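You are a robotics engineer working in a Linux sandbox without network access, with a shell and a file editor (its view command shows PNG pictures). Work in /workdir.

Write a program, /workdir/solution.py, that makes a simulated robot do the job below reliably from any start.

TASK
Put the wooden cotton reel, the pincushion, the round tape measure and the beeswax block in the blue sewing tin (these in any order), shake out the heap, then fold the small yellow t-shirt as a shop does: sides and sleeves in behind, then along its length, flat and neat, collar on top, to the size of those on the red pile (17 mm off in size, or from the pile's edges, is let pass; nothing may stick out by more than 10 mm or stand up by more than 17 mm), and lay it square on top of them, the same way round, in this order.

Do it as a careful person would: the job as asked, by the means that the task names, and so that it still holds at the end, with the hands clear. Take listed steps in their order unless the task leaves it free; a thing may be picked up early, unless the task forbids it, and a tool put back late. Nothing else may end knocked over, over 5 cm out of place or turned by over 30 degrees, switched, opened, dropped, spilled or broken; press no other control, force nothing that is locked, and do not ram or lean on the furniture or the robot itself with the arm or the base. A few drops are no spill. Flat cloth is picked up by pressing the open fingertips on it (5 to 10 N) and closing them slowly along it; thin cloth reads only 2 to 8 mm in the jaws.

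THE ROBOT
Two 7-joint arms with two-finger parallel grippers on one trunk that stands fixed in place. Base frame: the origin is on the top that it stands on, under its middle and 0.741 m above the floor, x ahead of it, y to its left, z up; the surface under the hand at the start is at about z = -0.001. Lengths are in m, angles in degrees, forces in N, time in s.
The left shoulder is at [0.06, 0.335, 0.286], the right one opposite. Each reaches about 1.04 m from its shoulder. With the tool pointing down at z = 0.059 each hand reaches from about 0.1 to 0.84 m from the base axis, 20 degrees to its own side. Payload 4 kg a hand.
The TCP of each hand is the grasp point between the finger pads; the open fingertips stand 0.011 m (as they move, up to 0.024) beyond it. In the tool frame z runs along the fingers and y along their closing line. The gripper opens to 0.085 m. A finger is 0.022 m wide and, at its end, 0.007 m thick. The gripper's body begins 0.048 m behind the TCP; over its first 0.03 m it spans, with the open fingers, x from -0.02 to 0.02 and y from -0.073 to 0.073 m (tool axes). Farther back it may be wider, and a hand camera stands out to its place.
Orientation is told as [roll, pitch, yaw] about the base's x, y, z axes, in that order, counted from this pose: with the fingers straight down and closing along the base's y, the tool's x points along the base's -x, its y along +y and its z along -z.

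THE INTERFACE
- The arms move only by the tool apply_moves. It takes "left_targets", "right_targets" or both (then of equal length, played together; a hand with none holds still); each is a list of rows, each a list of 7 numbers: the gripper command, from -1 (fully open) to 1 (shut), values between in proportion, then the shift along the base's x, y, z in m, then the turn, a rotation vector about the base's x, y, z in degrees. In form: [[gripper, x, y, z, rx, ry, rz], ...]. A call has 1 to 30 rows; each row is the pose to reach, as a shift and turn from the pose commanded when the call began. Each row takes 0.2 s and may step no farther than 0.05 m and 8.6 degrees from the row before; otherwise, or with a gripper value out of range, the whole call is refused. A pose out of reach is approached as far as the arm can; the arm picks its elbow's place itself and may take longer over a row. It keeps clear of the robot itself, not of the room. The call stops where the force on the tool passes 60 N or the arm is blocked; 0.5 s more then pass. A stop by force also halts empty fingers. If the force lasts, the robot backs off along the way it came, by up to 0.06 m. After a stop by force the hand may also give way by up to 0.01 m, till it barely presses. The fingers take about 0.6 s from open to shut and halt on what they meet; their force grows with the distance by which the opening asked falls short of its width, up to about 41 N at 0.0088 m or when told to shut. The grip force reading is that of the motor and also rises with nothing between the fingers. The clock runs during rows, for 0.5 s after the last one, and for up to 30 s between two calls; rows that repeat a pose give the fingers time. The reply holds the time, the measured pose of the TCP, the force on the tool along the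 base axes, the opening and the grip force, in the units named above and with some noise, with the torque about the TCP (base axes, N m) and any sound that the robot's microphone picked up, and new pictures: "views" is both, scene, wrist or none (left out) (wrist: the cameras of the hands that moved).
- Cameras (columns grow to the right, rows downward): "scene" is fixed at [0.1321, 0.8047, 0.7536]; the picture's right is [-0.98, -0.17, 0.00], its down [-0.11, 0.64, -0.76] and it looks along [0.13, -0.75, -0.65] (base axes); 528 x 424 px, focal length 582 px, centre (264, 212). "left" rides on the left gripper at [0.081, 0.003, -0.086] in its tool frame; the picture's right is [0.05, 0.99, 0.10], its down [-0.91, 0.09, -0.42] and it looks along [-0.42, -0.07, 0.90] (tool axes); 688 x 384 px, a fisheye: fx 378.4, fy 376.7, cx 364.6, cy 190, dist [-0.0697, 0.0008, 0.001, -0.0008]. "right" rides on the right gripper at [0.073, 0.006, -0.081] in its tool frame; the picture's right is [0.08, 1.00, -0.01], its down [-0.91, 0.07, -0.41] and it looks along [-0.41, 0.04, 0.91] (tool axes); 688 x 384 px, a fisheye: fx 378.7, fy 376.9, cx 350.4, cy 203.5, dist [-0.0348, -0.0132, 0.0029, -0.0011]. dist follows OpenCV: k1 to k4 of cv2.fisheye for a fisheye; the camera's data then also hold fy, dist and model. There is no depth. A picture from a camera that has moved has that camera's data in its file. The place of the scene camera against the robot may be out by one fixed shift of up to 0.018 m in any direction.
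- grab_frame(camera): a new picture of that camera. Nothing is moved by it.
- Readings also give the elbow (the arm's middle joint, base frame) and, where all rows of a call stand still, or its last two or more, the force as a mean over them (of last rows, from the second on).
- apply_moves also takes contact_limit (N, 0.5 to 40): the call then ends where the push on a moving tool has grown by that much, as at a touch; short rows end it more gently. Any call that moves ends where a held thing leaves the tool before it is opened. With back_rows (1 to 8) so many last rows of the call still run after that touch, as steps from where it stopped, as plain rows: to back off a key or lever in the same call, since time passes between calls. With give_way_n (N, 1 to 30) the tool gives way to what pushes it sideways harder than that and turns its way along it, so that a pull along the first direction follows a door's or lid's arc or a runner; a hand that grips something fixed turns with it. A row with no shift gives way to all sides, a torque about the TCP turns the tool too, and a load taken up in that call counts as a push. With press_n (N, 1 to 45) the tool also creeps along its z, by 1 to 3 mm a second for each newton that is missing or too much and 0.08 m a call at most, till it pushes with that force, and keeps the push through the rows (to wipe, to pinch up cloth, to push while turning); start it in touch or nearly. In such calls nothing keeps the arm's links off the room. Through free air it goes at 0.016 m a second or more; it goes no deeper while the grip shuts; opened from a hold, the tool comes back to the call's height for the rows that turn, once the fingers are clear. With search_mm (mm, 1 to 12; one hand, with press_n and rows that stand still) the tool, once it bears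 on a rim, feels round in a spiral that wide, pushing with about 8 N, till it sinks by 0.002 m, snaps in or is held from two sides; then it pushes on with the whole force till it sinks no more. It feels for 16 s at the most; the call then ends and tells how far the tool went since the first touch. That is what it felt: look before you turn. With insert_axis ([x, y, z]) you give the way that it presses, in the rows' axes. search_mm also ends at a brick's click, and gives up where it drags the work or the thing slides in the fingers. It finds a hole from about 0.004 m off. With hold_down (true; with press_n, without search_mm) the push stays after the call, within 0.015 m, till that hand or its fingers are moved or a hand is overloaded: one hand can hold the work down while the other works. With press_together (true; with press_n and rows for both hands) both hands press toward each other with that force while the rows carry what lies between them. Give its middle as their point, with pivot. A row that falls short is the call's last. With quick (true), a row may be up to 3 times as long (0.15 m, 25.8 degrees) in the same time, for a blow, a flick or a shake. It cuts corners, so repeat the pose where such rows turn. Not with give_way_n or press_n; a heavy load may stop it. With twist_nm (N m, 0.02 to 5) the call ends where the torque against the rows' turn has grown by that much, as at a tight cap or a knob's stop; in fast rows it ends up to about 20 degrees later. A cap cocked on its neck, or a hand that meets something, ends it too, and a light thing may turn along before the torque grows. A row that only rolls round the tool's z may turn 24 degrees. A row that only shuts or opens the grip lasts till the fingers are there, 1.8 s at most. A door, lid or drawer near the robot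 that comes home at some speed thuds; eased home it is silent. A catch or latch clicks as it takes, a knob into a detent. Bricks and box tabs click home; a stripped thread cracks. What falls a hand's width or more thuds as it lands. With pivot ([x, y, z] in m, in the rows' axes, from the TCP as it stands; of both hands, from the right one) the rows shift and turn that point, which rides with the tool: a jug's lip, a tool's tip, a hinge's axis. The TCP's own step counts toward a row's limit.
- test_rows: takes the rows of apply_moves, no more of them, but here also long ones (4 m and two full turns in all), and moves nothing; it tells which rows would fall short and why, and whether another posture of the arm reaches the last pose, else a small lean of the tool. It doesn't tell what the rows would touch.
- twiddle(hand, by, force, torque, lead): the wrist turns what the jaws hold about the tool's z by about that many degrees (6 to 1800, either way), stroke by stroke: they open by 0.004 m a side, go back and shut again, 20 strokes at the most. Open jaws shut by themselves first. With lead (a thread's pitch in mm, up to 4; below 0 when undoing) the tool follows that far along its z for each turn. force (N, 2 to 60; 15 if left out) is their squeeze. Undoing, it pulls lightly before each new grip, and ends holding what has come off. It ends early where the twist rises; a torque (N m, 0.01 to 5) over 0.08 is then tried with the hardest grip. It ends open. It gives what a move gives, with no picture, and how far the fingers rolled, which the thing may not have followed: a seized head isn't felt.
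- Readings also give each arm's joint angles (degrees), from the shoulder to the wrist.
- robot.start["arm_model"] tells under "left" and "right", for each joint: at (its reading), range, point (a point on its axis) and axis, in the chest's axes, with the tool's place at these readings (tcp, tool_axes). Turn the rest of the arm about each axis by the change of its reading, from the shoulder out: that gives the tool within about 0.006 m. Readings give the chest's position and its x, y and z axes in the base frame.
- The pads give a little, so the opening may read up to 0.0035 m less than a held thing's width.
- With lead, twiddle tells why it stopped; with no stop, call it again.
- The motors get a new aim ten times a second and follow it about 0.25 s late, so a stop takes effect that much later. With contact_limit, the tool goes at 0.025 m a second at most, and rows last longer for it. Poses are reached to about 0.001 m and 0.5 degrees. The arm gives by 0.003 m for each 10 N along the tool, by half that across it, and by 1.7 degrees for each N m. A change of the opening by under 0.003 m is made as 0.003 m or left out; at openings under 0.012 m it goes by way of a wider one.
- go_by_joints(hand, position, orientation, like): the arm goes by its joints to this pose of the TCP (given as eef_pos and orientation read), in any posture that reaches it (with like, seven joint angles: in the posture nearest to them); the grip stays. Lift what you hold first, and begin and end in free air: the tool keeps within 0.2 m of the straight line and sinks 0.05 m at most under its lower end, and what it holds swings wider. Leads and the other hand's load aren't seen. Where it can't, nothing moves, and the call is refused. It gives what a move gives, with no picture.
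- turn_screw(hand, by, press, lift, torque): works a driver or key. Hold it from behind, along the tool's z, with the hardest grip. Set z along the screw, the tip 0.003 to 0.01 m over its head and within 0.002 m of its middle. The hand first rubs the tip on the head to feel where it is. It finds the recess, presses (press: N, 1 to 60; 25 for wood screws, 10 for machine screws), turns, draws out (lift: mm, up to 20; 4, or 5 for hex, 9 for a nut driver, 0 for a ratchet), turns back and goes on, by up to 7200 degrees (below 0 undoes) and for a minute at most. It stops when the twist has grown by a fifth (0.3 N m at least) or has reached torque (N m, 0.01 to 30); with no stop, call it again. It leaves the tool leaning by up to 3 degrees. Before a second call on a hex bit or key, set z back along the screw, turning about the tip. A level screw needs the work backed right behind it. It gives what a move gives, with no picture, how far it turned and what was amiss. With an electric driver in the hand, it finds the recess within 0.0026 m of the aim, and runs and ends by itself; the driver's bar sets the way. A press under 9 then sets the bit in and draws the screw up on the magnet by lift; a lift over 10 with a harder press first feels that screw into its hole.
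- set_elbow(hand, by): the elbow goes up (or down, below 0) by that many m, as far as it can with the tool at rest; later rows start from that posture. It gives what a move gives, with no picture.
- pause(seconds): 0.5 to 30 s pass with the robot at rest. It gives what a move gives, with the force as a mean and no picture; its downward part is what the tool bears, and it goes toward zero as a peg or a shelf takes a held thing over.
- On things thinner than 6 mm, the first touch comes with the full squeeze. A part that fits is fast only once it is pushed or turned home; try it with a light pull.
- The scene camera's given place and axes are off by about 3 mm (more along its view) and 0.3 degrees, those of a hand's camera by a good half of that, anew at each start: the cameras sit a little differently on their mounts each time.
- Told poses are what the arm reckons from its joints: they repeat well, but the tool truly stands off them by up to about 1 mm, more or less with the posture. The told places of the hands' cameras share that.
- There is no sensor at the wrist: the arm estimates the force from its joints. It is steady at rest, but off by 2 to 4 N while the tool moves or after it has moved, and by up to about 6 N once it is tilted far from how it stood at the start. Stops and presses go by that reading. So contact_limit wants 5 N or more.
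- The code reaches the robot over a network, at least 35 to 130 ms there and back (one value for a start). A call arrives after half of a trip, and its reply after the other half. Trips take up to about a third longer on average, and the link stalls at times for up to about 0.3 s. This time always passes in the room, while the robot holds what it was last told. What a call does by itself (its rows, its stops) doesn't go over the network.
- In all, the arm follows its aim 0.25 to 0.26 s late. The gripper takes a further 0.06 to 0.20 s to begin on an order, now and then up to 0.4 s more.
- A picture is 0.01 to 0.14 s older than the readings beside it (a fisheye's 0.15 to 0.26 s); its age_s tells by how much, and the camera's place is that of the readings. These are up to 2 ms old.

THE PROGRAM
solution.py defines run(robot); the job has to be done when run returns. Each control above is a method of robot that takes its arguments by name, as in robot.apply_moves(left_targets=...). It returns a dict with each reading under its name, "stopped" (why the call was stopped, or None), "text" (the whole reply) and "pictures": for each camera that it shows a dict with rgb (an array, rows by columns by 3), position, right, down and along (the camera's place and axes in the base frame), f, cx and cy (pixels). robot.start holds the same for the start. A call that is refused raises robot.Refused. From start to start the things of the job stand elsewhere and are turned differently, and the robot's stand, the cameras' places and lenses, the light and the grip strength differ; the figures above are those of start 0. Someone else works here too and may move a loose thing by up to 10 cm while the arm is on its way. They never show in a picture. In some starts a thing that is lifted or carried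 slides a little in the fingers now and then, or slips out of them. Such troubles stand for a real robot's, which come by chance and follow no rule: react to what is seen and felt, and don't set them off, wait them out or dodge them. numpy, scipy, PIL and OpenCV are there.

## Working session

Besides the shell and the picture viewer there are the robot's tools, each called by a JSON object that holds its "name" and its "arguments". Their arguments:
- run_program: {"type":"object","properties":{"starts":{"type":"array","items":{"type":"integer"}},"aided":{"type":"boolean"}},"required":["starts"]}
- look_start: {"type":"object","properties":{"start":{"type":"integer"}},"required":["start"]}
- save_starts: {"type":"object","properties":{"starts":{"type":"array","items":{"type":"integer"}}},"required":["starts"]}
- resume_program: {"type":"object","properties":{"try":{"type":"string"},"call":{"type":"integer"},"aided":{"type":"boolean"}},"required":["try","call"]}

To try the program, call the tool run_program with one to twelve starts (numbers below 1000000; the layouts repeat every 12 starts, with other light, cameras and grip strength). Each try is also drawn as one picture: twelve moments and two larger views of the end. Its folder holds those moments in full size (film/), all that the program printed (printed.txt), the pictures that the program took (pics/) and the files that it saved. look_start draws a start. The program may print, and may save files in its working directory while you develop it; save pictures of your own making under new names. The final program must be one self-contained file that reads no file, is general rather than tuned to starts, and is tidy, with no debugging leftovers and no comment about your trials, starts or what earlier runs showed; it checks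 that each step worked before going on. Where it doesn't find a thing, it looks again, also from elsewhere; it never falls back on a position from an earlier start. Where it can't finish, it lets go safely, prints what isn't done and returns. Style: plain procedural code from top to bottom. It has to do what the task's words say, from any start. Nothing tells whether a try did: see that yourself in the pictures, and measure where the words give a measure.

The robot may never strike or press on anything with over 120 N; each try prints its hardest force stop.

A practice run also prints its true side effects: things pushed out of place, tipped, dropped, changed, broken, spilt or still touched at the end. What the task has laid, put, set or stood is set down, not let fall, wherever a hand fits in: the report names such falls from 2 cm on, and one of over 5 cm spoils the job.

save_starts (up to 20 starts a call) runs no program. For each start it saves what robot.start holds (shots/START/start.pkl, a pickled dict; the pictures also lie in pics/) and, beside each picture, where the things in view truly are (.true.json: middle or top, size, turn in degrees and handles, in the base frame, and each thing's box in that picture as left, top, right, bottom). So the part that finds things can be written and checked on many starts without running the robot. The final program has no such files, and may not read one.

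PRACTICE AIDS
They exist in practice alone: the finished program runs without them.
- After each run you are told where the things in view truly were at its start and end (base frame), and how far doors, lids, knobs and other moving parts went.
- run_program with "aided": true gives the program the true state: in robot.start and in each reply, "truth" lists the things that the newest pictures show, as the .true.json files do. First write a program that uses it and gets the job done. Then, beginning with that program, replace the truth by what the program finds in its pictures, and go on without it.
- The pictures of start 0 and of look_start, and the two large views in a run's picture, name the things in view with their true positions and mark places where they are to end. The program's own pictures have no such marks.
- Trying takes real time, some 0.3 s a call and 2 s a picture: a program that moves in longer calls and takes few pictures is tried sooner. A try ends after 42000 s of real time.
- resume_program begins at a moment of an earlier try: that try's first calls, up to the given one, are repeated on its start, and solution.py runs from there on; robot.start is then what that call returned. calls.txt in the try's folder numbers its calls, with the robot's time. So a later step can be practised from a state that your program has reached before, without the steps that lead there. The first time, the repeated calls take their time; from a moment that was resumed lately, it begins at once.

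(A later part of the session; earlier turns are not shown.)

```bash
cd /workdir/dev; cat a_motion.py
```

```text
import contextlib
import itertools

import cv2
import numpy as np
from scipy import ndimage, optimize
from scipy.sparse import csgraph
from scipy.spatial.transform import Rotation

HANDS = ('left', 'right')
OTHER = {'left': 'right', 'right': 'left'}
UP = np.array([0.0, 0.0, 1.0])
WIDEST = 0.085                      # opening of the jaws
TIP = 0.024                         # from the TCP to the shut fingertips
WRIST = 0.31                        # from the wrist joint to the TCP
UPPER_ARM, FOREARM = 0.421, 0.314
TABLE = (1.45, 0.80)                # along the back wall, and out from it
SHELF_DEPTH, SHELF_HEIGHT = 0.34, 0.785
BRACKET_HEIGHT = 0.655
BARRED = 1000.0                     # the cost of what can't be done

st = {}                             # the robot, its newest readings and what has been found


class Failed(Exception):
    """A step could not be done."""


def expect(true, trouble):
    if not true:
        raise Failed(trouble)


# ---------------------------------------------------------------- geometry

def length(v):
    return np.linalg.norm(v, axis=-1)


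def unit(v):
    return np.asarray(v, float) / (np.linalg.norm(v, axis=-1, keepdims=True) + 1e-12)


def heading(degrees):
    a = np.radians(degrees)
    return np.stack([np.cos(a), np.sin(a), 0 * a], -1)


def bearing(v):
    return np.degrees(np.arctan2(v[..., 1], v[..., 0]))


def wrap(degrees, period=360.0):
    return (degrees + period / 2) % period - period / 2


def at(point, height=0.0):
    """The place at this height above the table."""
    return np.array([point[0], point[1], st['table_z'] + height])


def turn(vector):
    return Rotation.from_rotvec(vector, degrees=True).as_matrix()


def turn_between(first, second):
    return Rotation.from_matrix(second @ first.T).as_rotvec(degrees=True)


def tool(facing, lean=0.0, toward=0.0):
    """Tool axes: fingers down with the camera on the side `facing`, then leant to point `toward`."""
    return turn(lean * heading(toward - 90)) @ np.column_stack([heading(facing), heading(facing - 90), -UP])


def into(frame, points):
    """Points of the base frame as seen from a frame (x, y, yaw) on the table."""
    return (np.asarray(points)[..., :2] - frame[:2]) @ heading(frame[2] + np.array([0, 90]))[:, :2].T


def out_of(frame, points, height=0.0):
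    """Points given in a frame (x, y, yaw) on the table, as places in the base frame."""
    return at(frame, height) + np.asarray(points, float) @ heading(frame[2] + np.array([0, 90]))


def placed(frames, points):
    """Where points given in a frame lie, for any number of frames."""
    x, y = heading(frames[..., None, 2])[..., :2], heading(frames[..., None, 2] + 90)[..., :2]
    return frames[..., None, :2] + points[:, :1] * x + points[:, 1:] * y


def shifted(frame, x, y=0.0, yaw=0.0):
    return np.r_[out_of(frame, (x, y))[:2], frame[2] + yaw]


def lattice(low, high, count=8):
    return np.reshape(np.stack(np.meshgrid(*np.linspace(low, high, count).T), -1), (-1, 2))


def patch(frame, low, high, height=0.0):
    """Places that cover a rectangle given in a frame."""
    return out_of(frame, lattice(low, high), height)


def footprint(size, count=6):
    return lattice(-np.array(size[:2]) / 2, np.array(size[:2]) / 2, count)


def beside(frame, size, points):
    """How far points lie outside a rectangle; below zero inside it."""
    out = np.abs(into(frame, points)) - np.array(size[:2]) / 2
    return length(np.maximum(out, 0)) + np.minimum(out.max(-1), 0)


def lack(value, wanted, scale):
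    """A cost that grows as a value falls short of what is wanted."""
    return (np.maximum(wanted - value, 0) / scale) ** 2


# ---------------------------------------------------------------- the arms' model

def pose(hand):
    """The place of the fingertips and the tool's axes."""
    axes = Rotation.from_euler('xyz', st['now'][hand + '_orientation'], degrees=True).as_matrix() @ tool(180)
    return st['now'][hand + '_eef_pos'] + TIP * axes[:, 2], axes


def joints(hand):
    return np.array(st['now'][hand + '_joint angles'], float)


def holds(hand):
    return st['gap'][hand] == 0


def shoulder(hand):
    return st['arm'][hand]['shoulder']


def read_arms(start):
    st['arm'] = {}
    for hand in HANDS:
        arm = st['arm'][hand] = {key: np.array(value, float) for key, value in start['arm_model'][hand].items()}
        points = np.vstack([arm['point'], arm['tcp'] + TIP * arm['tool_axes'][2]]) + start['chest position']
        arm.update(foot=points[0], link=np.diff(points, axis=0), shoulder=np.r_[points[0, :2], points[1, 2]],
                   cross=np.cross(np.eye(3), unit(arm['axis'])[:, None]))


def kinematics(hand, q):
    """Fingertips, tool axes, and a point and the direction of each joint's axis, for any number of postures."""
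    arm = st['arm'][hand]
    a = np.radians(q - arm['at'])[..., None, None]
    turns = np.eye(3) + np.sin(a) * arm['cross'] + (1 - np.cos(a)) * (arm['cross'] @ arm['cross'])
    for i in range(1, 7):
        turns[..., i, :, :] = turns[..., i - 1, :, :] @ turns[..., i, :, :]
    links = (turns @ arm['link'][..., None])[..., 0]
    ends = arm['foot'] + np.cumsum(links, -2)
    return ends[..., 6, :], turns[..., 6, :, :] @ arm['tool_axes'].T, ends - links, (turns @ arm['axis'][..., None])[..., 0]


def settle(hand, q, tip, axes, free=np.ones(7)):
    """Joint angles for poses by the least change from q, as the arm finds them, and whether they get there."""
    for _ in range(9):
        now, now_axes, points, directions = kinematics(hand, q)
        spin = axes @ np.swapaxes(now_axes, -1, -2)
        error = np.concatenate([tip - now, 0.5 * (spin - np.swapaxes(spin, -1, -2))[..., [2, 0, 1], [1, 2, 0]]], -1)
        there = (np.abs(error).max(-1) < 0.001) & (np.trace(spin, axis1=-1, axis2=-2) > 2)
        if there.all():
            break
        columns = np.concatenate([np.cross(directions, now[..., None, :] - points), directions], -1) * free[:, None]
        square = np.swapaxes(columns, -1, -2) @ columns + 1e-5 * np.eye(6)
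        change = np.degrees(columns @ np.linalg.solve(square, error[..., None]))[..., 0]
        q = q + change * np.minimum(1, 25 / (np.abs(change).max(-1, keepdims=True) + 1e-9))
    return q, there


def postures(hand, tip, axes, twist):
    """Elbow-up joint angles for a row of poses, with the upper arm twisted as given, and whether they get there."""
    wrist = tip - (TIP + WRIST) * axes[:, :, 2] - shoulder(hand)
    span = np.clip(length(wrist), 0.2, 0.73)
    lift = np.arccos((UPPER_ARM ** 2 + span ** 2 - FOREARM ** 2) / (2 * UPPER_ARM * span))
    q = np.zeros((len(axes), 7))
    q[:, 0] = bearing(wrist) * st['arm'][hand]['axis'][0, 2]
    q[:, 1] = np.degrees(np.arccos(unit(wrist)[:, 2]) - lift)
    q[:, 3] = np.degrees(np.arccos((span ** 2 - UPPER_ARM ** 2 - FOREARM ** 2) / (2 * UPPER_ARM * FOREARM)))
    _, straight, _, directions = kinematics(hand, q)
    m = np.swapaxes(straight, 1, 2) @ axes
    angles = np.degrees([np.arctan2(m[:, 1, 2], m[:, 0, 2]), np.arccos(np.clip(m[:, 2, 2], -1, 1)), np.arctan2(m[:, 2, 1], -m[:, 2, 0])]).T
    angles = np.where(np.abs(angles[:, :1]) > 110, wrap(angles * [1, -1, 1] + [180, 0, 180]), angles)
    q[:, 4:] = angles * np.sign((directions[:, 4:] @ straight)[:, [0, 1, 2], [2, 1, 2]])
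    for part in (0.5, 1):
        q[:, 2] = part * twist
        q, there = settle(hand, q, tip, axes, free=np.array([1, 1, 0, 1, 1, 1, 1]))
    return wrap(q), there


def joint_room(hand, q):
    """Degrees to the nearest end of a joint, or to a nearly straight elbow."""
    limits = st['arm'][hand]['range']
    return np.minimum(np.minimum(q - limits[:, 0], limits[:, 1] - q).min(-1), np.abs(q[..., 3]) - 10)


def arm_balls(hand, q):
    """The arm as balls (x, y, z, radius): pedestal, upper arm, forearm, hand and fingers."""
    tip, axes, points, _ = kinematics(hand, q)
    top, elbow, wrist, gap = shoulder(hand), points[..., 3:4, :], points[..., 5:6, :], st['gap'][hand]
    parts = [(0, 0, -0.274, 0.045), (0, 0, -0.224, 0.042), (0, 0, -0.174, 0.042), (0, 0, -0.129, 0.042),
             (0.055, 0.02, -0.184, 0.03), (0.055, -0.02, -0.184, 0.03), (0.083, 0, -0.117, 0.024), (-0.045, 0, -0.144, 0.02)]
    for side in (-1, 1):
        parts += [(0, side * (0.035 + 0.22 * gap), -0.09, 0.02), (0, side * (0.015 + gap / 2), -0.052, 0.016),
                  (0, side * (0.004 + gap / 2), -0.019, 0.011)]
    parts = np.array(parts)
    centres = np.concatenate([top + 0 * elbow - np.array([0.25, 0.19, 0.13, 0.07, 0])[:, None] * UP,
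                              top + np.linspace(0.2, 1, 5)[:, None] * (elbow - top),
                              elbow + np.linspace(0.25, 1, 4)[:, None] * (wrist - elbow),
                              tip[..., None, :] + parts[:, :3] @ np.swapaxes(axes, -1, -2)], -2)
    radii = np.r_[[0.05] * 4, 0.068, 0.058, 0.05, 0.05, 0.055, 0.062, 0.054, 0.046, 0.045, 0.052, parts[:, 3]]
    return np.concatenate([centres, radii[:, None] + 0 * centres[..., :1]], -1)


def ball_gap(some, others):
    a, b = some[..., :3], others[..., :3]
    squares = (a * a).sum(-1)[..., None] + (b * b).sum(-1)[..., None, :] - 2 * a @ np.swapaxes(b, -1, -2)
    return (np.sqrt(np.abs(squares)) - some[..., None, 3] - others[..., None, :, 3]).min((-1, -2))


MAST = np.array([(0, 0, 0.03, 0.055), (0.025, 0, 0.09, 0.038), (-0.05, 0, 0.105, 0.035), (-0.085, 0, 0.11, 0.035)]
                + [(-0.005 - 0.2 * z, 0, 0.11 + z, 0.02) for z in np.arange(0.03, 0.9, 0.03)])


def room_gap(balls):
    """The least distance of an arm from the walls, the shelf, the table, what stands on it and its own pedestal."""
    moving = balls[..., 5:, :]
    along, out = np.moveaxis(into(st['table'], moving), -1, 0)
    height, radius = moving[..., 2] - st['table_z'], moving[..., 3]
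    shelf = np.hypot(np.maximum(out - SHELF_DEPTH, 0), np.maximum(SHELF_HEIGHT - height, 0))
    strut = BRACKET_HEIGHT + (SHELF_HEIGHT - BRACKET_HEIGHT) * out / 0.28
    bracket = np.hypot(np.minimum(np.abs(along - 0.015), np.abs(along - TABLE[0] + 0.015)),
                       np.maximum.reduce([0.9 * (strut - height), out - 0.28, 0 * out]))
    gaps = [along, out, shelf, bracket]
    for frame, size in st['boxes'].values():
        gaps.append(np.hypot(np.maximum(beside(frame, size, moving), 0), np.maximum(height - size[2], 0)))
    return np.minimum.reduce([(np.minimum.reduce(gaps) - radius).min(-1), (height - radius)[..., :-6].min(-1),
                              ball_gap(moving, MAST), ball_gap(balls[..., 15:, :], balls[..., :7, :])])


# ---------------------------------------------------------------- planning

LEANS = np.array([np.zeros(3)] + [lean * heading(side) for lean in (8, 16, 25, 35, 46, 58, 72, 86) for side in range(0, 360, 30)])


def cut_up(paths, step, swing):
    """Each hand's waypoints (place, axes, a size) with so many put between that no step or turn is too large."""
    result = {hand: [path[0]] for hand, path in paths.items()}
    for k in range(1, max(map(len, paths.values()))):
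        legs = {hand: (result[hand][-1], path[min(k, len(path) - 1)]) for hand, path in paths.items()}
        turns = {hand: turn_between(a[1], b[1]) for hand, (a, b) in legs.items()}
        count = int(np.ceil(max(max(length(b[0] - a[0]) / step, length(turns[hand]) / swing, 1) for hand, (a, b) in legs.items())))
        for hand, (a, b) in legs.items():
            result[hand] += [(a[0] + f * (b[0] - a[0]), turn(f * turns[hand]) @ a[1], (1 - f) * abs(a[2]) + f * abs(b[2]))
                             for f in np.arange(1, count) / count] + [b]
    return result


def strain(hand, q, there, other):
    """The cost of postures: it grows near joint ends, near the room and near the other arm's balls."""
    balls = arm_balls(hand, q)
    gap, room = np.minimum(room_gap(balls), ball_gap(balls, other)), joint_room(hand, q)
    return lack(gap, 0.03, 0.01) + lack(room, 15, 6) + lack(np.abs(q[..., 5]), 20, 12) + BARRED * (~there | (gap < 0.004) | (room < 2.5))


def best_leans(hand, nodes, others, anew):
    """The cheapest way to lean one tool along its nodes (place, axes, lean allowed): cost, axes and postures.

    An allowance below zero keeps the closing line level, so that both fingertips touch together.
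    """
    layers = []
    for (tip, wanted, slack), other in zip(nodes, others):
        leans = LEANS[(length(LEANS) <= abs(slack) + 0.5) & ((slack > 0) | (np.abs(LEANS[:, 0]) < 0.1))]
        axes, own = wanted @ turn(leans), 2 * (length(leans) / max(abs(slack), 1)) ** 2
        if layers:
            total = cost[:, None] + 8 * length(layers[-1][0][:, None, :, 2] - axes[:, :, 2]) ** 2
            back = total.argmin(0)
            q, there = settle(hand, layers[-1][1][back], tip, axes)
            cost = total.min(0) + own + strain(hand, q, there, other) + (np.abs(q - layers[-1][1][back]).max(1) / 40) ** 4
        elif anew:
            twist = np.repeat([0, 25, -25, 55, -55], len(axes))
            axes, back = np.tile(axes, (5, 1, 1)), None
            q, there = postures(hand, tip, axes, twist)
            cost = np.tile(own, 5) + (twist / 60) ** 2 + strain(hand, q, there, other)
        else:
            axes, q, back, cost = pose(hand)[1][None], joints(hand)[None], None, np.zeros(1)
        layers.append((axes, q, back))
    best, chosen = cost.argmin(), []
    for axes, q, back in layers[::-1]:
        chosen.insert(0, (axes[best], q[best]))
        best = None if back is None else back[best]
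    return cost.min(), [axes for axes, _ in chosen], np.array([q for _, q in chosen])


def plan(paths, anew=False):
    """Leans and postures for waypoints (place, axes, lean allowed); `anew` leaves the first posture free."""
    nodes = cut_up(paths, 0.09, 30)
    count = len(next(iter(nodes.values())))
    balls = {hand: [arm_balls(hand, joints(hand))[:5 if hand in paths or anew and not holds(hand) else None]] * count
             for hand in HANDS}
    result = {'cost': {}, 'path': {}, 'q': {}}
    for hand in list(paths) * len(paths):
        result['cost'][hand], axes, result['q'][hand] = best_leans(hand, nodes[hand], balls[OTHER[hand]], anew)
        result['path'][hand] = [(node[0], a) for node, a in zip(nodes[hand], axes)]
        balls[hand] = arm_balls(hand, result['q'][hand])
    return dict(result, cost=sum(result['cost'].values()))


def cheapest(plans):
    return min(plans, key=lambda one: one['cost'])


def half_turned(path):
    return [(tip, axes * [-1, -1, 1], slack) for tip, axes, slack in path]


def plan_either_way(paths):
    """The best plan from a free posture, with each tool as given or half a turn round."""
    choices = [[(plan({hand: way}, True)['cost'], hand, way) for way in (path, half_turned(path))] for hand, path in paths.items()]
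    best = {'cost': np.inf}
    for choice in sorted(itertools.product(*choices), key=lambda choice: sum(c[0] for c in choice)):
        if sum(c[0] for c in choice) < best['cost'] - 1:
            best = cheapest([best, plan({hand: way for _, hand, way in choice}, True)])
    return best


# ---------------------------------------------------------------- moving

def command(name, **arguments):
    st['now'] = getattr(st['robot'], name)(**arguments)
    return st['now']


def jaw(hand):
    return st['now'][hand + '_finger_gap']


def force(hand):
    return np.array(st['now'][hand + '_ft_force'])


def grip_value(gap):
    return float(np.clip(1 - 2 * gap / WIDEST, -1, 1))


def check_rows(rows):
    """Refuse rows in which an arm would fall short or come to touch something."""
    balls = {hand: arm_balls(hand, joints(hand)) for hand in HANDS}
    for hand in rows:
        angles = [joints(hand)]
        for tip, axes, _ in rows[hand][1:]:
            q, there = settle(hand, angles[-1], tip, axes)
            if not there or joint_room(hand, q) < -2:
                raise Failed('the %s arm does not reach' % hand)
            angles.append(q)
        balls[hand] = arm_balls(hand, np.array(angles))
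    gaps = np.minimum.reduce([room_gap(balls[hand]) for hand in rows] + [ball_gap(*balls.values())])
    if gaps.min() < min(0, gaps[0]) - 0.004:
        raise Failed('an arm has no room for its move')


def move(paths, pace=0.045, rest=0, **options):
    """Go along waypoints (fingertips, axes, opening; None keeps one), `pace` metres a row; False if stopped."""
    full = {}
    for hand, path in paths.items():
        full[hand] = [(*pose(hand), st['gap'][hand])]
        for given in path:
            full[hand].append(tuple(old if new is None else new for old, new in zip(full[hand][-1], (*given, None, None))))
    rows = cut_up(full, pace, 24 if options.get('quick') else 8)
    check_rows(rows)
    rows = {hand: [(tip - TIP * axes[:, 2], axes, gap) for tip, axes, gap in row + row[-1:] * rest] for hand, row in rows.items()}
    for first in range(0, len(next(iter(rows.values()))) - 1, 30):
        targets = {}
        for hand, row in rows.items():
            (origin, origin_axes, _), *part = row[first:first + 31]
            targets[hand + '_targets'] = [[grip_value(gap), *(p - origin), *turn_between(origin_axes, axes)] for p, axes, gap in part]
            st['gap'][hand] = float(part[-1][2])
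        if command('apply_moves', **targets, **options)['stopped']:
            return False
    return True


def upright(hand):
    """The tool's axes without its lean."""
    axes = pose(hand)[1]
    return turn(unit(np.cross(axes[:, 2], -UP)) * np.degrees(np.arccos(np.clip(-axes[2, 2], -1, 1)))) @ axes


def carry(paths, **options):
    """Go along waypoints (fingertips, axes, lean allowed), leaning the tools as the arms need."""
    best = plan({hand: [(pose(hand)[0], upright(hand), 90)] + path for hand, path in paths.items()})
    return move({hand: path[1:] for hand, path in best['path'].items()}, **options)


def joint_line(first, second):
    return np.linspace(first, second, 3 + int(np.abs(second - first)[:6].max() / 4 + abs(second - first)[6] / 20))[1:-1]


def is_free(hand, q, other, floor):
    """Which postures keep the least gap and the hand's least height given in `floor`."""
    balls = arm_balls(hand, q)
    return (np.minimum(room_gap(balls), ball_gap(balls, other)) >= floor[0]) & ((balls[:, 13:, 2] - balls[:, 13:, 3]).min(1) >= floor[1])


def joint_route(hand, goal):
    """Postures that lead to the goal by straight lines in the joints; None if no way is found."""
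    now = joints(hand)
    other = arm_balls(OTHER[hand], joints(OTHER[hand]))
    ends = arm_balls(hand, np.array([now, goal]))
    if ball_gap(ends[1], other) < 0:
        return None
    floor = (min(0.014, room_gap(ends).min(), ball_gap(ends, other).min()) - 0.002,
             min(st['table_z'] + 0.14, (ends[:, 13:, 2] - ends[:, 13:, 3]).min()) - 0.01)
    chance = np.random.default_rng(0)
    spread = np.linspace(4, 45, 240)[:, None] * [1, 0.6, 1, 0.6, 0.5, 0.6, 0.3]
    vias = now + np.clip(chance.uniform(-0.3, 1.3, (len(spread), 1)), 0, 1) * (goal - now) + chance.normal(0, spread)
    nodes = np.vstack([now, goal, vias[(joint_room(hand, vias) > 4) & is_free(hand, vias, other, floor)]])
    costs = np.abs(nodes[:, None] - nodes).max(2) + 15
    for _ in range(1500):
        route, onward = [0], csgraph.dijkstra(costs, indices=1, return_predecessors=True)[1]
        if onward[0] < 0:
            break
        while route[-1] != 1 and is_free(hand, joint_line(nodes[route[-1]], nodes[onward[route[-1]]]), other, floor).all():
            route.append(onward[route[-1]])
        if route[-1] == 1:
            return list(nodes[route[1:]])
        costs[route[-1], onward[route[-1]]] = costs[onward[route[-1]], route[-1]] = np.inf
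    return None


def go_to_posture(hand, goal):
    """Take an empty hand through free air to these joint angles; False if no way is found."""
    route = joint_route(hand, goal) if np.abs(goal - joints(hand)).max() > 1 else []
    while route:
        tip, axes, _, _ = kinematics(hand, route[0])
        orientation = Rotation.from_matrix(axes @ tool(180).T).as_euler('xyz', degrees=True)
        try:
            command('go_by_joints', hand=hand, position=(tip - TIP * axes[:, 2]).tolist(),
                    orientation=orientation.tolist(), like=route[0].tolist())
        except st['robot'].Refused:
            if np.abs(route[0] - joints(hand)).max() < 15:
                return False
            route.insert(0, (route[0] + joints(hand)) / 2)
            continue
        if st['now']['stopped']:
            raise Failed('the %s arm was stopped on its way' % hand)
        route.pop(0)
    return route is not None


def make_way(hand, balls):
    """Park an empty hand well clear of these balls, unless it is so already."""
    if holds(hand) or ball_gap(arm_balls(hand, joints(hand))[6:], balls) > 0.035:
        return
    side, far, high = (np.ravel(a) for a in np.meshgrid(np.arange(-170, 171, 10), (0.27, 0.35, 0.45), (0.17, 0.3)))
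    tips = at(shoulder(hand)) + far[:, None] * heading(side) + high[:, None] * UP
    q, there = postures(hand, tips, np.array([tool(s) for s in side]), 0)
    q[:, 6] = np.clip(joints(hand)[6], -150, 150)
    cost = (strain(hand, q, there, arm_balls(OTHER[hand], joints(OTHER[hand]))) + np.abs(q - joints(hand)).max(1) / 30
            + lack(ball_gap(arm_balls(hand, q)[:, 6:], balls), 0.08, 0.015))
    if not any(go_to_posture(hand, q[i]) for i in np.argsort(cost)[:4] if cost[i] < BARRED):
        raise Failed('the %s arm finds no place to wait' % hand)


def begin(best):
    """Take the empty hands to where a plan begins, and an idle hand out of its way."""
    if best['cost'] >= BARRED:
        raise Failed('the arms do not reach')
    waiting = {hand: q[0] for hand, q in best['q'].items()}
    for hand in set(HANDS) - set(waiting):
        make_way(hand, arm_balls(OTHER[hand], best['q'][OTHER[hand]]).reshape(-1, 4))
    for _ in range(4):
        for hand in list(waiting):
            if go_to_posture(hand, waiting[hand]):
                del waiting[hand]
        if not waiting:
            return
        hand = next(iter(waiting))
        make_way(OTHER[hand], arm_balls(hand, np.linspace(joints(hand), waiting[hand], 8)).reshape(-1, 4))
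        waiting = {h: best['q'][h][0] for h in (hand, OTHER[hand]) if h in best['q']}
    raise Failed('the arms find no way')
```

```bash
cd /workdir/dev; cat b_vision.py c_room.py
```

```text
# ---------------------------------------------------------------- pictures

CELL, REACH = 0.002, 0.4            # a pixel of a map of the table, and how far a map reaches from its middle


def project(picture, points):
    """Where points of the base frame lie in a hand camera's picture."""
    offset = np.asarray(points) - picture['position']
    x, y, z = offset @ picture['right'], offset @ picture['down'], offset @ picture['along']
    radius = np.hypot(x, y) + 1e-9
    angle = np.minimum(np.arctan2(radius, z), 1.35)
    scale = angle * np.polyval([*picture['dist'][::-1], 1], angle * angle) / radius
    return np.stack([picture['cx'] + picture['f'] * x * scale, picture['cy'] + picture['fy'] * y * scale], -1)


def rays(picture, pixels):
    """The directions in which a hand camera sees these pixels."""
    flat = (np.asarray(pixels, float) - [picture['cx'], picture['cy']]) / [picture['f'], picture['fy']]
    angle = length(flat)
    for _ in range(8):
        angle = length(flat) / np.polyval([*picture['dist'][::-1], 1], angle * angle)
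    across = unit(flat) @ np.array([picture['right'], picture['down']])
    return across * np.sin(angle)[..., None] + np.cos(angle)[..., None] * picture['along']


def on_level(picture, pixels, height):
    """Where these pixels lie if they are at this height above the table."""
    directions = rays(picture, pixels)
    return picture['position'] + directions * (st['table_z'] + height - picture['position'][2]) / np.minimum(directions[..., 2:], -0.01)


def robot_in(picture, hand):
    """The pixels that the robot's own parts hide."""
    hidden = np.zeros(picture['rgb'].shape[:2], np.uint8)
    tip, axes = pose(hand)
    half = jaw(hand) / 2
    for side in (-1, 1):
        finger = [(x, side * y, z) for x in (-0.014, 0.014) for y, z in
                  ((half - 0.002, 0.002), (half + 0.01, 0.002), (half - 0.002, -0.055), (half + 0.024, -0.05))]
        knuckle = [(x, side * y, z) for x in (-0.022, 0.022) for y, z in
                   ((half - 0.002, -0.04), (half + 0.022, -0.04), (0, -0.1), (half + 0.035, -0.1))]
        for part in (finger, knuckle):
            cv2.fillConvexPoly(hidden, cv2.convexHull(project(picture, tip + part @ axes.T).astype(np.int32)), 1)
    links = [arm_balls(hand, joints(hand))[:12], arm_balls(OTHER[hand], joints(OTHER[hand]))]
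    balls = np.vstack([MAST, *links, *((link[1:] + link[:-1]) / 2 for link in links)])
    sight = unit(balls[:, :3] - picture['position'])
    across = unit(np.cross(sight, [0.3, 0.5, 0.8]))
    rings = heading(np.arange(0, 360, 30))[:, :2] @ np.stack([across, np.cross(sight, across)], 1)
    for ring in project(picture, balls[:, None, :3] + rings * (balls[:, None, 3:] + 0.008))[sight @ picture['along'] > 0.2]:
        cv2.fillConvexPoly(hidden, ring.astype(np.int32), 1)
    return hidden > 0


def look(hand):
    """A new picture from a hand's camera."""
    picture = dict(st['robot'].grab_frame(camera=hand)['pictures'][hand])
    picture['hidden'] = robot_in(picture, hand)
    return picture


def colours(picture):
    return np.moveaxis(cv2.GaussianBlur(picture['rgb'].astype(np.float32), (0, 0), 0.8) + 1, -1, 0)


def yellowness(picture):
    red, green, blue = colours(picture)
    return (np.minimum(red, green) - blue) / (np.maximum(red, green) + 40)


def redness(picture):
    red, green, _ = colours(picture)
    return 4 * (red - green) / (red + green)


def greenness(picture):
    red, green, blue = colours(picture)
    return 2.5 * (green - (red + blue) / 2 - np.maximum(np.maximum(red, blue) - green, 0)) / green


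def blueness(picture):
    red, green, blue = colours(picture)
    return 3 * (blue - np.maximum(red, green)) / blue


def whiteness(picture):
    return colours(picture).min(0) / 100 - 0.8


def creaminess(picture):
    red, green, blue = colours(picture)
    return np.minimum(red, green) / 100 - 0.7 - np.maximum(blue - green, 0) / 50


def not_table(picture):
    return 3 * np.maximum.reduce([redness(picture), blueness(picture), 3 * yellowness(picture) - 0.4]) - 0.3


def grid(reach, cell):
    steps = cell * np.arange(-round(reach / cell), round(reach / cell) + 1)
    return np.stack(np.meshgrid(steps, steps, indexing='ij'), -1)


def sample(picture, values, points):
    """The values that a picture has at a grid of points, and how well it shows each of them."""
    pixels = project(picture, points).astype(np.float32)
    clear = cv2.distanceTransform(np.pad(~picture['hidden'][1:-1, 1:-1], 1).astype(np.uint8), cv2.DIST_L2, 3)
    steep = np.clip(unit(picture['position'] - points)[..., 2], 0, 1)
    weight = cv2.remap(np.clip((clear - 1) / 10, 0, 1), pixels, None, cv2.INTER_LINEAR) * steep ** 6
    return cv2.remap(values.astype(np.float32), pixels, None, cv2.INTER_LINEAR), weight


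def from_above(pictures, measure, frame, reach, height):
    """A map round a frame of what `measure` finds in the pictures, and where the map is known."""
    points = out_of(frame, grid(reach, CELL), height)
    values, weights = np.moveaxis([sample(picture, measure(picture), points) for picture in pictures], 1, 0)
    return (values * weights).sum(0) / (weights.sum(0) + 1e-9), weights.sum(0) > 1e-4


def read_cameras(start):
    """Each hand camera's data in its tool's frame, counted from the fingertips."""
    st['camera'] = {}
    for hand in HANDS:
        picture, (tip, axes) = start['pictures'][hand], pose(hand)
        st['camera'][hand] = dict(picture, position=(picture['position'] - tip) @ axes,
                                  **{key: picture[key] @ axes for key in ('right', 'down', 'along')})


def in_sight(hand, q, points):
    """For each posture, which points the camera would see above the fingers and past the other arm and the mast."""
    camera, (tip, axes, _, _) = st['camera'][hand], kinematics(hand, q)
    pixels = project(camera, (points - tip[:, None]) @ axes)
    lowest = project(camera, [0.014, 0, 0])[1] - 6
    framed = (pixels > 8).all(-1) & (pixels < [camera['rgb'].shape[1] - 8, lowest]).all(-1)
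    eye = (tip + axes @ camera['position'])[:, None]
    balls = np.vstack([MAST, arm_balls(OTHER[hand], joints(OTHER[hand])), arm_balls(hand, joints(hand))[:5]])
    to_balls, sight = balls[:, :3] - eye, points - eye
    along = np.clip(unit(sight) @ np.swapaxes(to_balls, 1, 2), 0, length(sight)[..., None])
    return framed & ((to_balls ** 2).sum(-1)[:, None] - along ** 2 > (balls[:, 3] + 0.012) ** 2).all(-1), sight


def view(points, heights=(0.42, 0.52, 0.6), most=2, enough=0.98):
    """Pictures by the empty hands that together show these points from above."""
    pictures, wanted = [], np.ones(len(points), bool)
    while len(pictures) < most and wanted.mean() > 1 - enough:
        middle, choices = points[wanted].mean(0), []
        aside = np.vstack([np.zeros(3), *(far * heading(np.arange(0, 360, 45)) for far in (0.1, 0.22))])
        eyes = np.array([at(middle + shift, height) for shift in aside for height in heights for _ in range(12)])
        for hand in (hand for hand in HANDS if not holds(hand)):
            camera = st['camera'][hand]
            axes = np.tile([tool(facing) for facing in st['table'][2] + np.arange(0, 360, 30)], (len(eyes) // 12, 1, 1))
            swing = np.cross(axes @ rays(camera, [camera['cx'], 0.68 * camera['cy']]), unit(middle - eyes))
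            axes = turn(unit(swing) * np.degrees(np.arcsin(length(swing)))[:, None]) @ axes
            q, there = postures(hand, eyes - axes @ camera['position'], axes, 0)
            cost = strain(hand, q, there, arm_balls(OTHER[hand], joints(OTHER[hand]))) + np.abs(q - joints(hand)).max(1) / 60
            q, cost = np.vstack([joints(hand), q[cost < BARRED]]), np.r_[-1, cost[cost < BARRED]]
            seen, sight = in_sight(hand, q, points)
            cost += 40 * (1 - seen * np.abs(unit(sight)[..., 2]))[:, wanted].mean(1) + 10 * length(sight).mean(1)
            choices += [(cost[i], hand, q[i], seen[i]) for i in np.argsort(cost)[:3]]
        for _, hand, q, seen in sorted(choices, key=lambda choice: choice[0]):
            if pictures and not (seen & wanted).any():
                return pictures
            if go_to_posture(hand, q):
                break
        pictures.append(look(hand))
        wanted &= ~in_sight(hand, joints(hand)[None], points)[0][0]
    return pictures


def disc(radius):
    return cv2.getStructuringElement(cv2.MORPH_ELLIPSE, (2 * radius + 1, 2 * radius + 1))


def outline_of(mask):
    """The outline of a map's largest blob, anticlockwise from above, in the map's frame; None if there is none."""
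    contours, _ = cv2.findContours(mask.astype(np.uint8), cv2.RETR_EXTERNAL, cv2.CHAIN_APPROX_NONE)
    if not contours:
        return None
    return (max(contours, key=cv2.contourArea)[:, 0, ::-1] - (len(mask) - 1) / 2) * CELL


def area(outline):
    return cv2.contourArea(outline.astype(np.float32))


def filled(outline, reach=REACH):
    mask = np.zeros((int(2 * reach / CELL + 1.5),) * 2, np.uint8)
    return cv2.fillPoly(mask, [np.round((np.asarray(outline)[:, ::-1] + reach) / CELL).astype(np.int32)], 1) > 0


def overlap(first, second):
    """The share that two outlines have in common."""
    first, second = filled(first), filled(second)
    return (first & second).sum() / max((first | second).sum(), 1)


# ---------------------------------------------------------------- finding things

BOARD = (0.29, 0.19, 0.011)         # sizes: length, width, height
TIN, TIN_FLOOR = (0.17, 0.14, 0.035), 0.004
PILE = (0.229, 0.189, 0.042)
BASKET = (0.3, 0.23, 0.085)
SIZES = {'pincushion': (0.048, 0.048, 0.04), 'tape measure': (0.05, 0.05, 0.018),
         'reel': (0.032, 0.032, 0.042), 'beeswax': (0.045, 0.028, 0.02)}

# How each thing looks from above: length, width, corner radius and height of its outline, and its colour.
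LOOKS = {'board': (0.285, 0.185, 0, 0.011, not_table),
         'tin': (0.167, 0.137, 0.012, 0.035, blueness), 'pile': (0.206, 0.178, 0.012, 0.038, redness),
         'basket': (0.296, 0.226, 0.025, 0.075, not_table), 'pincushion': (0.048, 0.048, 0.024, 0.024, greenness),
         'tape measure': (0.05, 0.05, 0.025, 0.018, whiteness), 'reel': (0.032, 0.032, 0.016, 0.042, creaminess),
         'beeswax': (0.045, 0.028, 0.002, 0.02, creaminess)}
SURE = 0.72                         # the least score of a match that is believed


def level(points):
    """The height of the highest surface under some places: the table's, the board's or the pile's."""
    return max(size[2] * float(np.min(beside(st[name], size, points)) < 0) for name, size in (('board', BOARD), ('pile', PILE)))


def free_room(points, but=None):
    """How far places on the table lie from its edges, the robot's feet and what stands on it."""
    along, out = np.moveaxis(into(st['table'], points), -1, 0)
    gaps = [along, out, TABLE[0] - along, TABLE[1] - out, length(points[..., :2]) - 0.05]
    gaps += [length(points[..., :2] - shoulder(hand)[:2]) - 0.055 for hand in HANDS]
    return np.min(gaps + [beside(*box, points) for name, box in st['boxes'].items() if name != but], 0)


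def edge_directions(image, faint):
    """Cosine and sine of twice the direction of the edges in a map, fading where they are faint."""
    x, y = np.gradient(image, axis=(0, 1))
    return np.dstack([(x * x - y * y).sum(2), 2 * (x * y).sum(2)]) / ((x * x + y * y).sum(2, keepdims=True) + faint ** 2)


def template(name, yaw, cell):
    long, wide, corner, _, _ = LOOKS[name]
    out = (beside(np.array([0, 0, yaw]), (long - 2 * corner, wide - 2 * corner), grid(np.hypot(long, wide) / 2 + 2 * cell, cell)) - corner) / cell
    rim, inside, round_it = np.exp(-2 * out ** 2), out < 0, (out > 0) & (out < 0.1 * wide / cell)
    return np.dstack([edge_directions(out[..., None], 0.1) * rim[..., None] / rim.sum(),
                      0.6 * inside / inside.sum() - 0.4 * round_it / round_it.sum()]).astype(np.float32)


def find(pictures, name, near, reach, base=0.0, but=()):
    """The best match for a thing within reach of a place and outside some boxes: its frame and how good it is."""
    long, wide, corner, height, colour = LOOKS[name]
    frame, cell = np.r_[near[:2], 0], max(long / 24, 0.002)
    yaws = np.arange(0, 180, 5.0) if 2 * corner < long else np.zeros(1)
    while True:
        half = np.hypot(long, wide) / 2 + 2 * cell
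        points, total, weights = out_of(frame, grid(half + reach, cell), base + height), 0, 1e-4
        for picture in pictures:
            layers = np.dstack([np.log(picture['rgb'] + 40.0), np.clip(colour(picture), 0, 1)])
            values, weight = sample(picture, cv2.GaussianBlur(layers, (0, 0), np.clip(350 * cell, 1, 5)), points)
            weight = cv2.erode(weight, disc(1))[..., None]
            total, weights = total + weight * np.dstack([edge_directions(values[..., :3], 0.03 + 6 * min(cell, 0.01)), values[..., 3]]), weights + weight
        total[beside(shifted(st['table'], TABLE[0] / 2, TABLE[1] / 2), TABLE, points) > 0.02] = 0
        for box in but:
            total[beside(*box, points) < 0] = 0
        scores = np.array([cv2.matchTemplate((total / weights).astype(np.float32), template(name, yaw, cell), cv2.TM_CCORR) for yaw in yaws])
        k, *spot = np.unravel_index(scores.argmax(), scores.shape)
        frame = np.r_[out_of(frame, (np.array(spot) - (len(scores[k]) - 1) / 2) * cell)[:2], frame[2] + yaws[k]]
        if cell < max(0.0011, long / 160):
            return frame, scores.max()
        reach, cell = 1.5 * cell, cell / 2.6
        yaws = np.degrees(2 * cell / long) * np.arange(-4, 5) if len(yaws) > 1 else yaws


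def find_table(pictures):
    """The table's frame, in the corner of the two walls, from the edges of its green top."""
    rims = [np.zeros((0, 2))]
    for picture in pictures:
        red, green, blue = colours(picture)
        top = cv2.morphologyEx(((green > 1.13 * red) & (green > 1.08 * blue) & (green > 40)).astype(np.uint8), cv2.MORPH_OPEN, disc(2))
        contours, _ = cv2.findContours(top, cv2.RETR_EXTERNAL, cv2.CHAIN_APPROX_NONE)
        rims += [on_level(picture, contour[:, 0], 0)[:, :2] for contour in contours if cv2.contourArea(contour) > 3000]
    rim = np.vstack(rims)
    if len(rim) < 300:
        raise Failed('the table is not to be seen')
    angles = np.arange(-60, 60, 0.25)
    ahead = rim @ heading(angles)[:, :2].T
    at_wall = np.abs(ahead - np.percentile(ahead, 98, axis=0)) < 0.006
    best = at_wall.sum(0).argmax()
    left = heading(angles[best] + 90)
    right_wall = min(np.percentile(rim @ left[:2], 0.5) - 0.008, shoulder('right') @ left - 0.1)
    corner = (np.median(ahead[at_wall[:, best], best]) + 0.008) * heading(angles[best]) + right_wall * left
    st['table'] = np.r_[corner[:2], angles[best] + 90]


def find_furnishings(pictures):
    """Find the board with the tin, the pile and the baskets; False if one of them is in doubt."""
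    middle = out_of(st['table'], np.array(TABLE) / 2)
    st['tin'], tin = find(pictures, 'tin', middle, 0.7, BOARD[2])
    st['board'], board = find(pictures, 'board', st['tin'], 0.15)
    st['pile'], pile = find(pictures, 'pile', middle, 0.7, but=[(st['board'], BOARD)])
    st['boxes'], scores = {'pile': (st['pile'], PILE)}, [tin, board, pile]
    for name in ('one basket', 'other basket'):
        frame, score = find(pictures, 'basket', middle, 0.7, but=[(st['board'], BOARD), *st['boxes'].values()])
        st['boxes'][name] = (frame, BASKET)
        scores.append(score)
    return min(scores) > SURE


def feel_table():
    """Find the table's height by resting the fingertips on a bare place."""
    spots = patch(st['table'], (0.2, 0.14), (1.25, 0.38))
    spots = spots[np.argsort(-np.minimum(free_room(spots), beside(st['board'], BOARD, spots)))[:4]]
    best = cheapest([plan({hand: [(spot + up * UP, upright(hand), slack) for up, slack in ((0.15, 25), (0.018, -25), (0, -25))]}, True)
                     for spot in spots for hand in HANDS])
    begin(best)
    (hand, path), = best['path'].items()
    move({hand: [(*path[1], 0.02)]})
    for _ in range(3):
        command('apply_moves', **{hand + '_targets': [[grip_value(0.02), 0, 0, 0, 0, 0, 0]] * 12}, press_n=6)
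        if force(hand)[2] > 2:
            break
    st['table_z'] = pose(hand)[0][2]
    move({hand: path[:1]})


def survey():
    start = st['robot'].start
    pictures = [dict(start['pictures'][hand], hidden=robot_in(start['pictures'][hand], hand)) for hand in HANDS]
    find_table(pictures)
    for parts in (2, 4):
        for low, high in itertools.pairwise(np.linspace(0.05, TABLE[0] - 0.05, parts + 1)):
            points = patch(st['table'], (low, 0.1), (high, 0.68), 0.04)
            pictures += view(points, heights=(0.45, 0.55, 0.62), most=2, enough=0.88)
            find_table(pictures)
        if find_furnishings(pictures):
            return feel_table()
    raise Failed('the tin, the pile or a basket is not to be seen')
```

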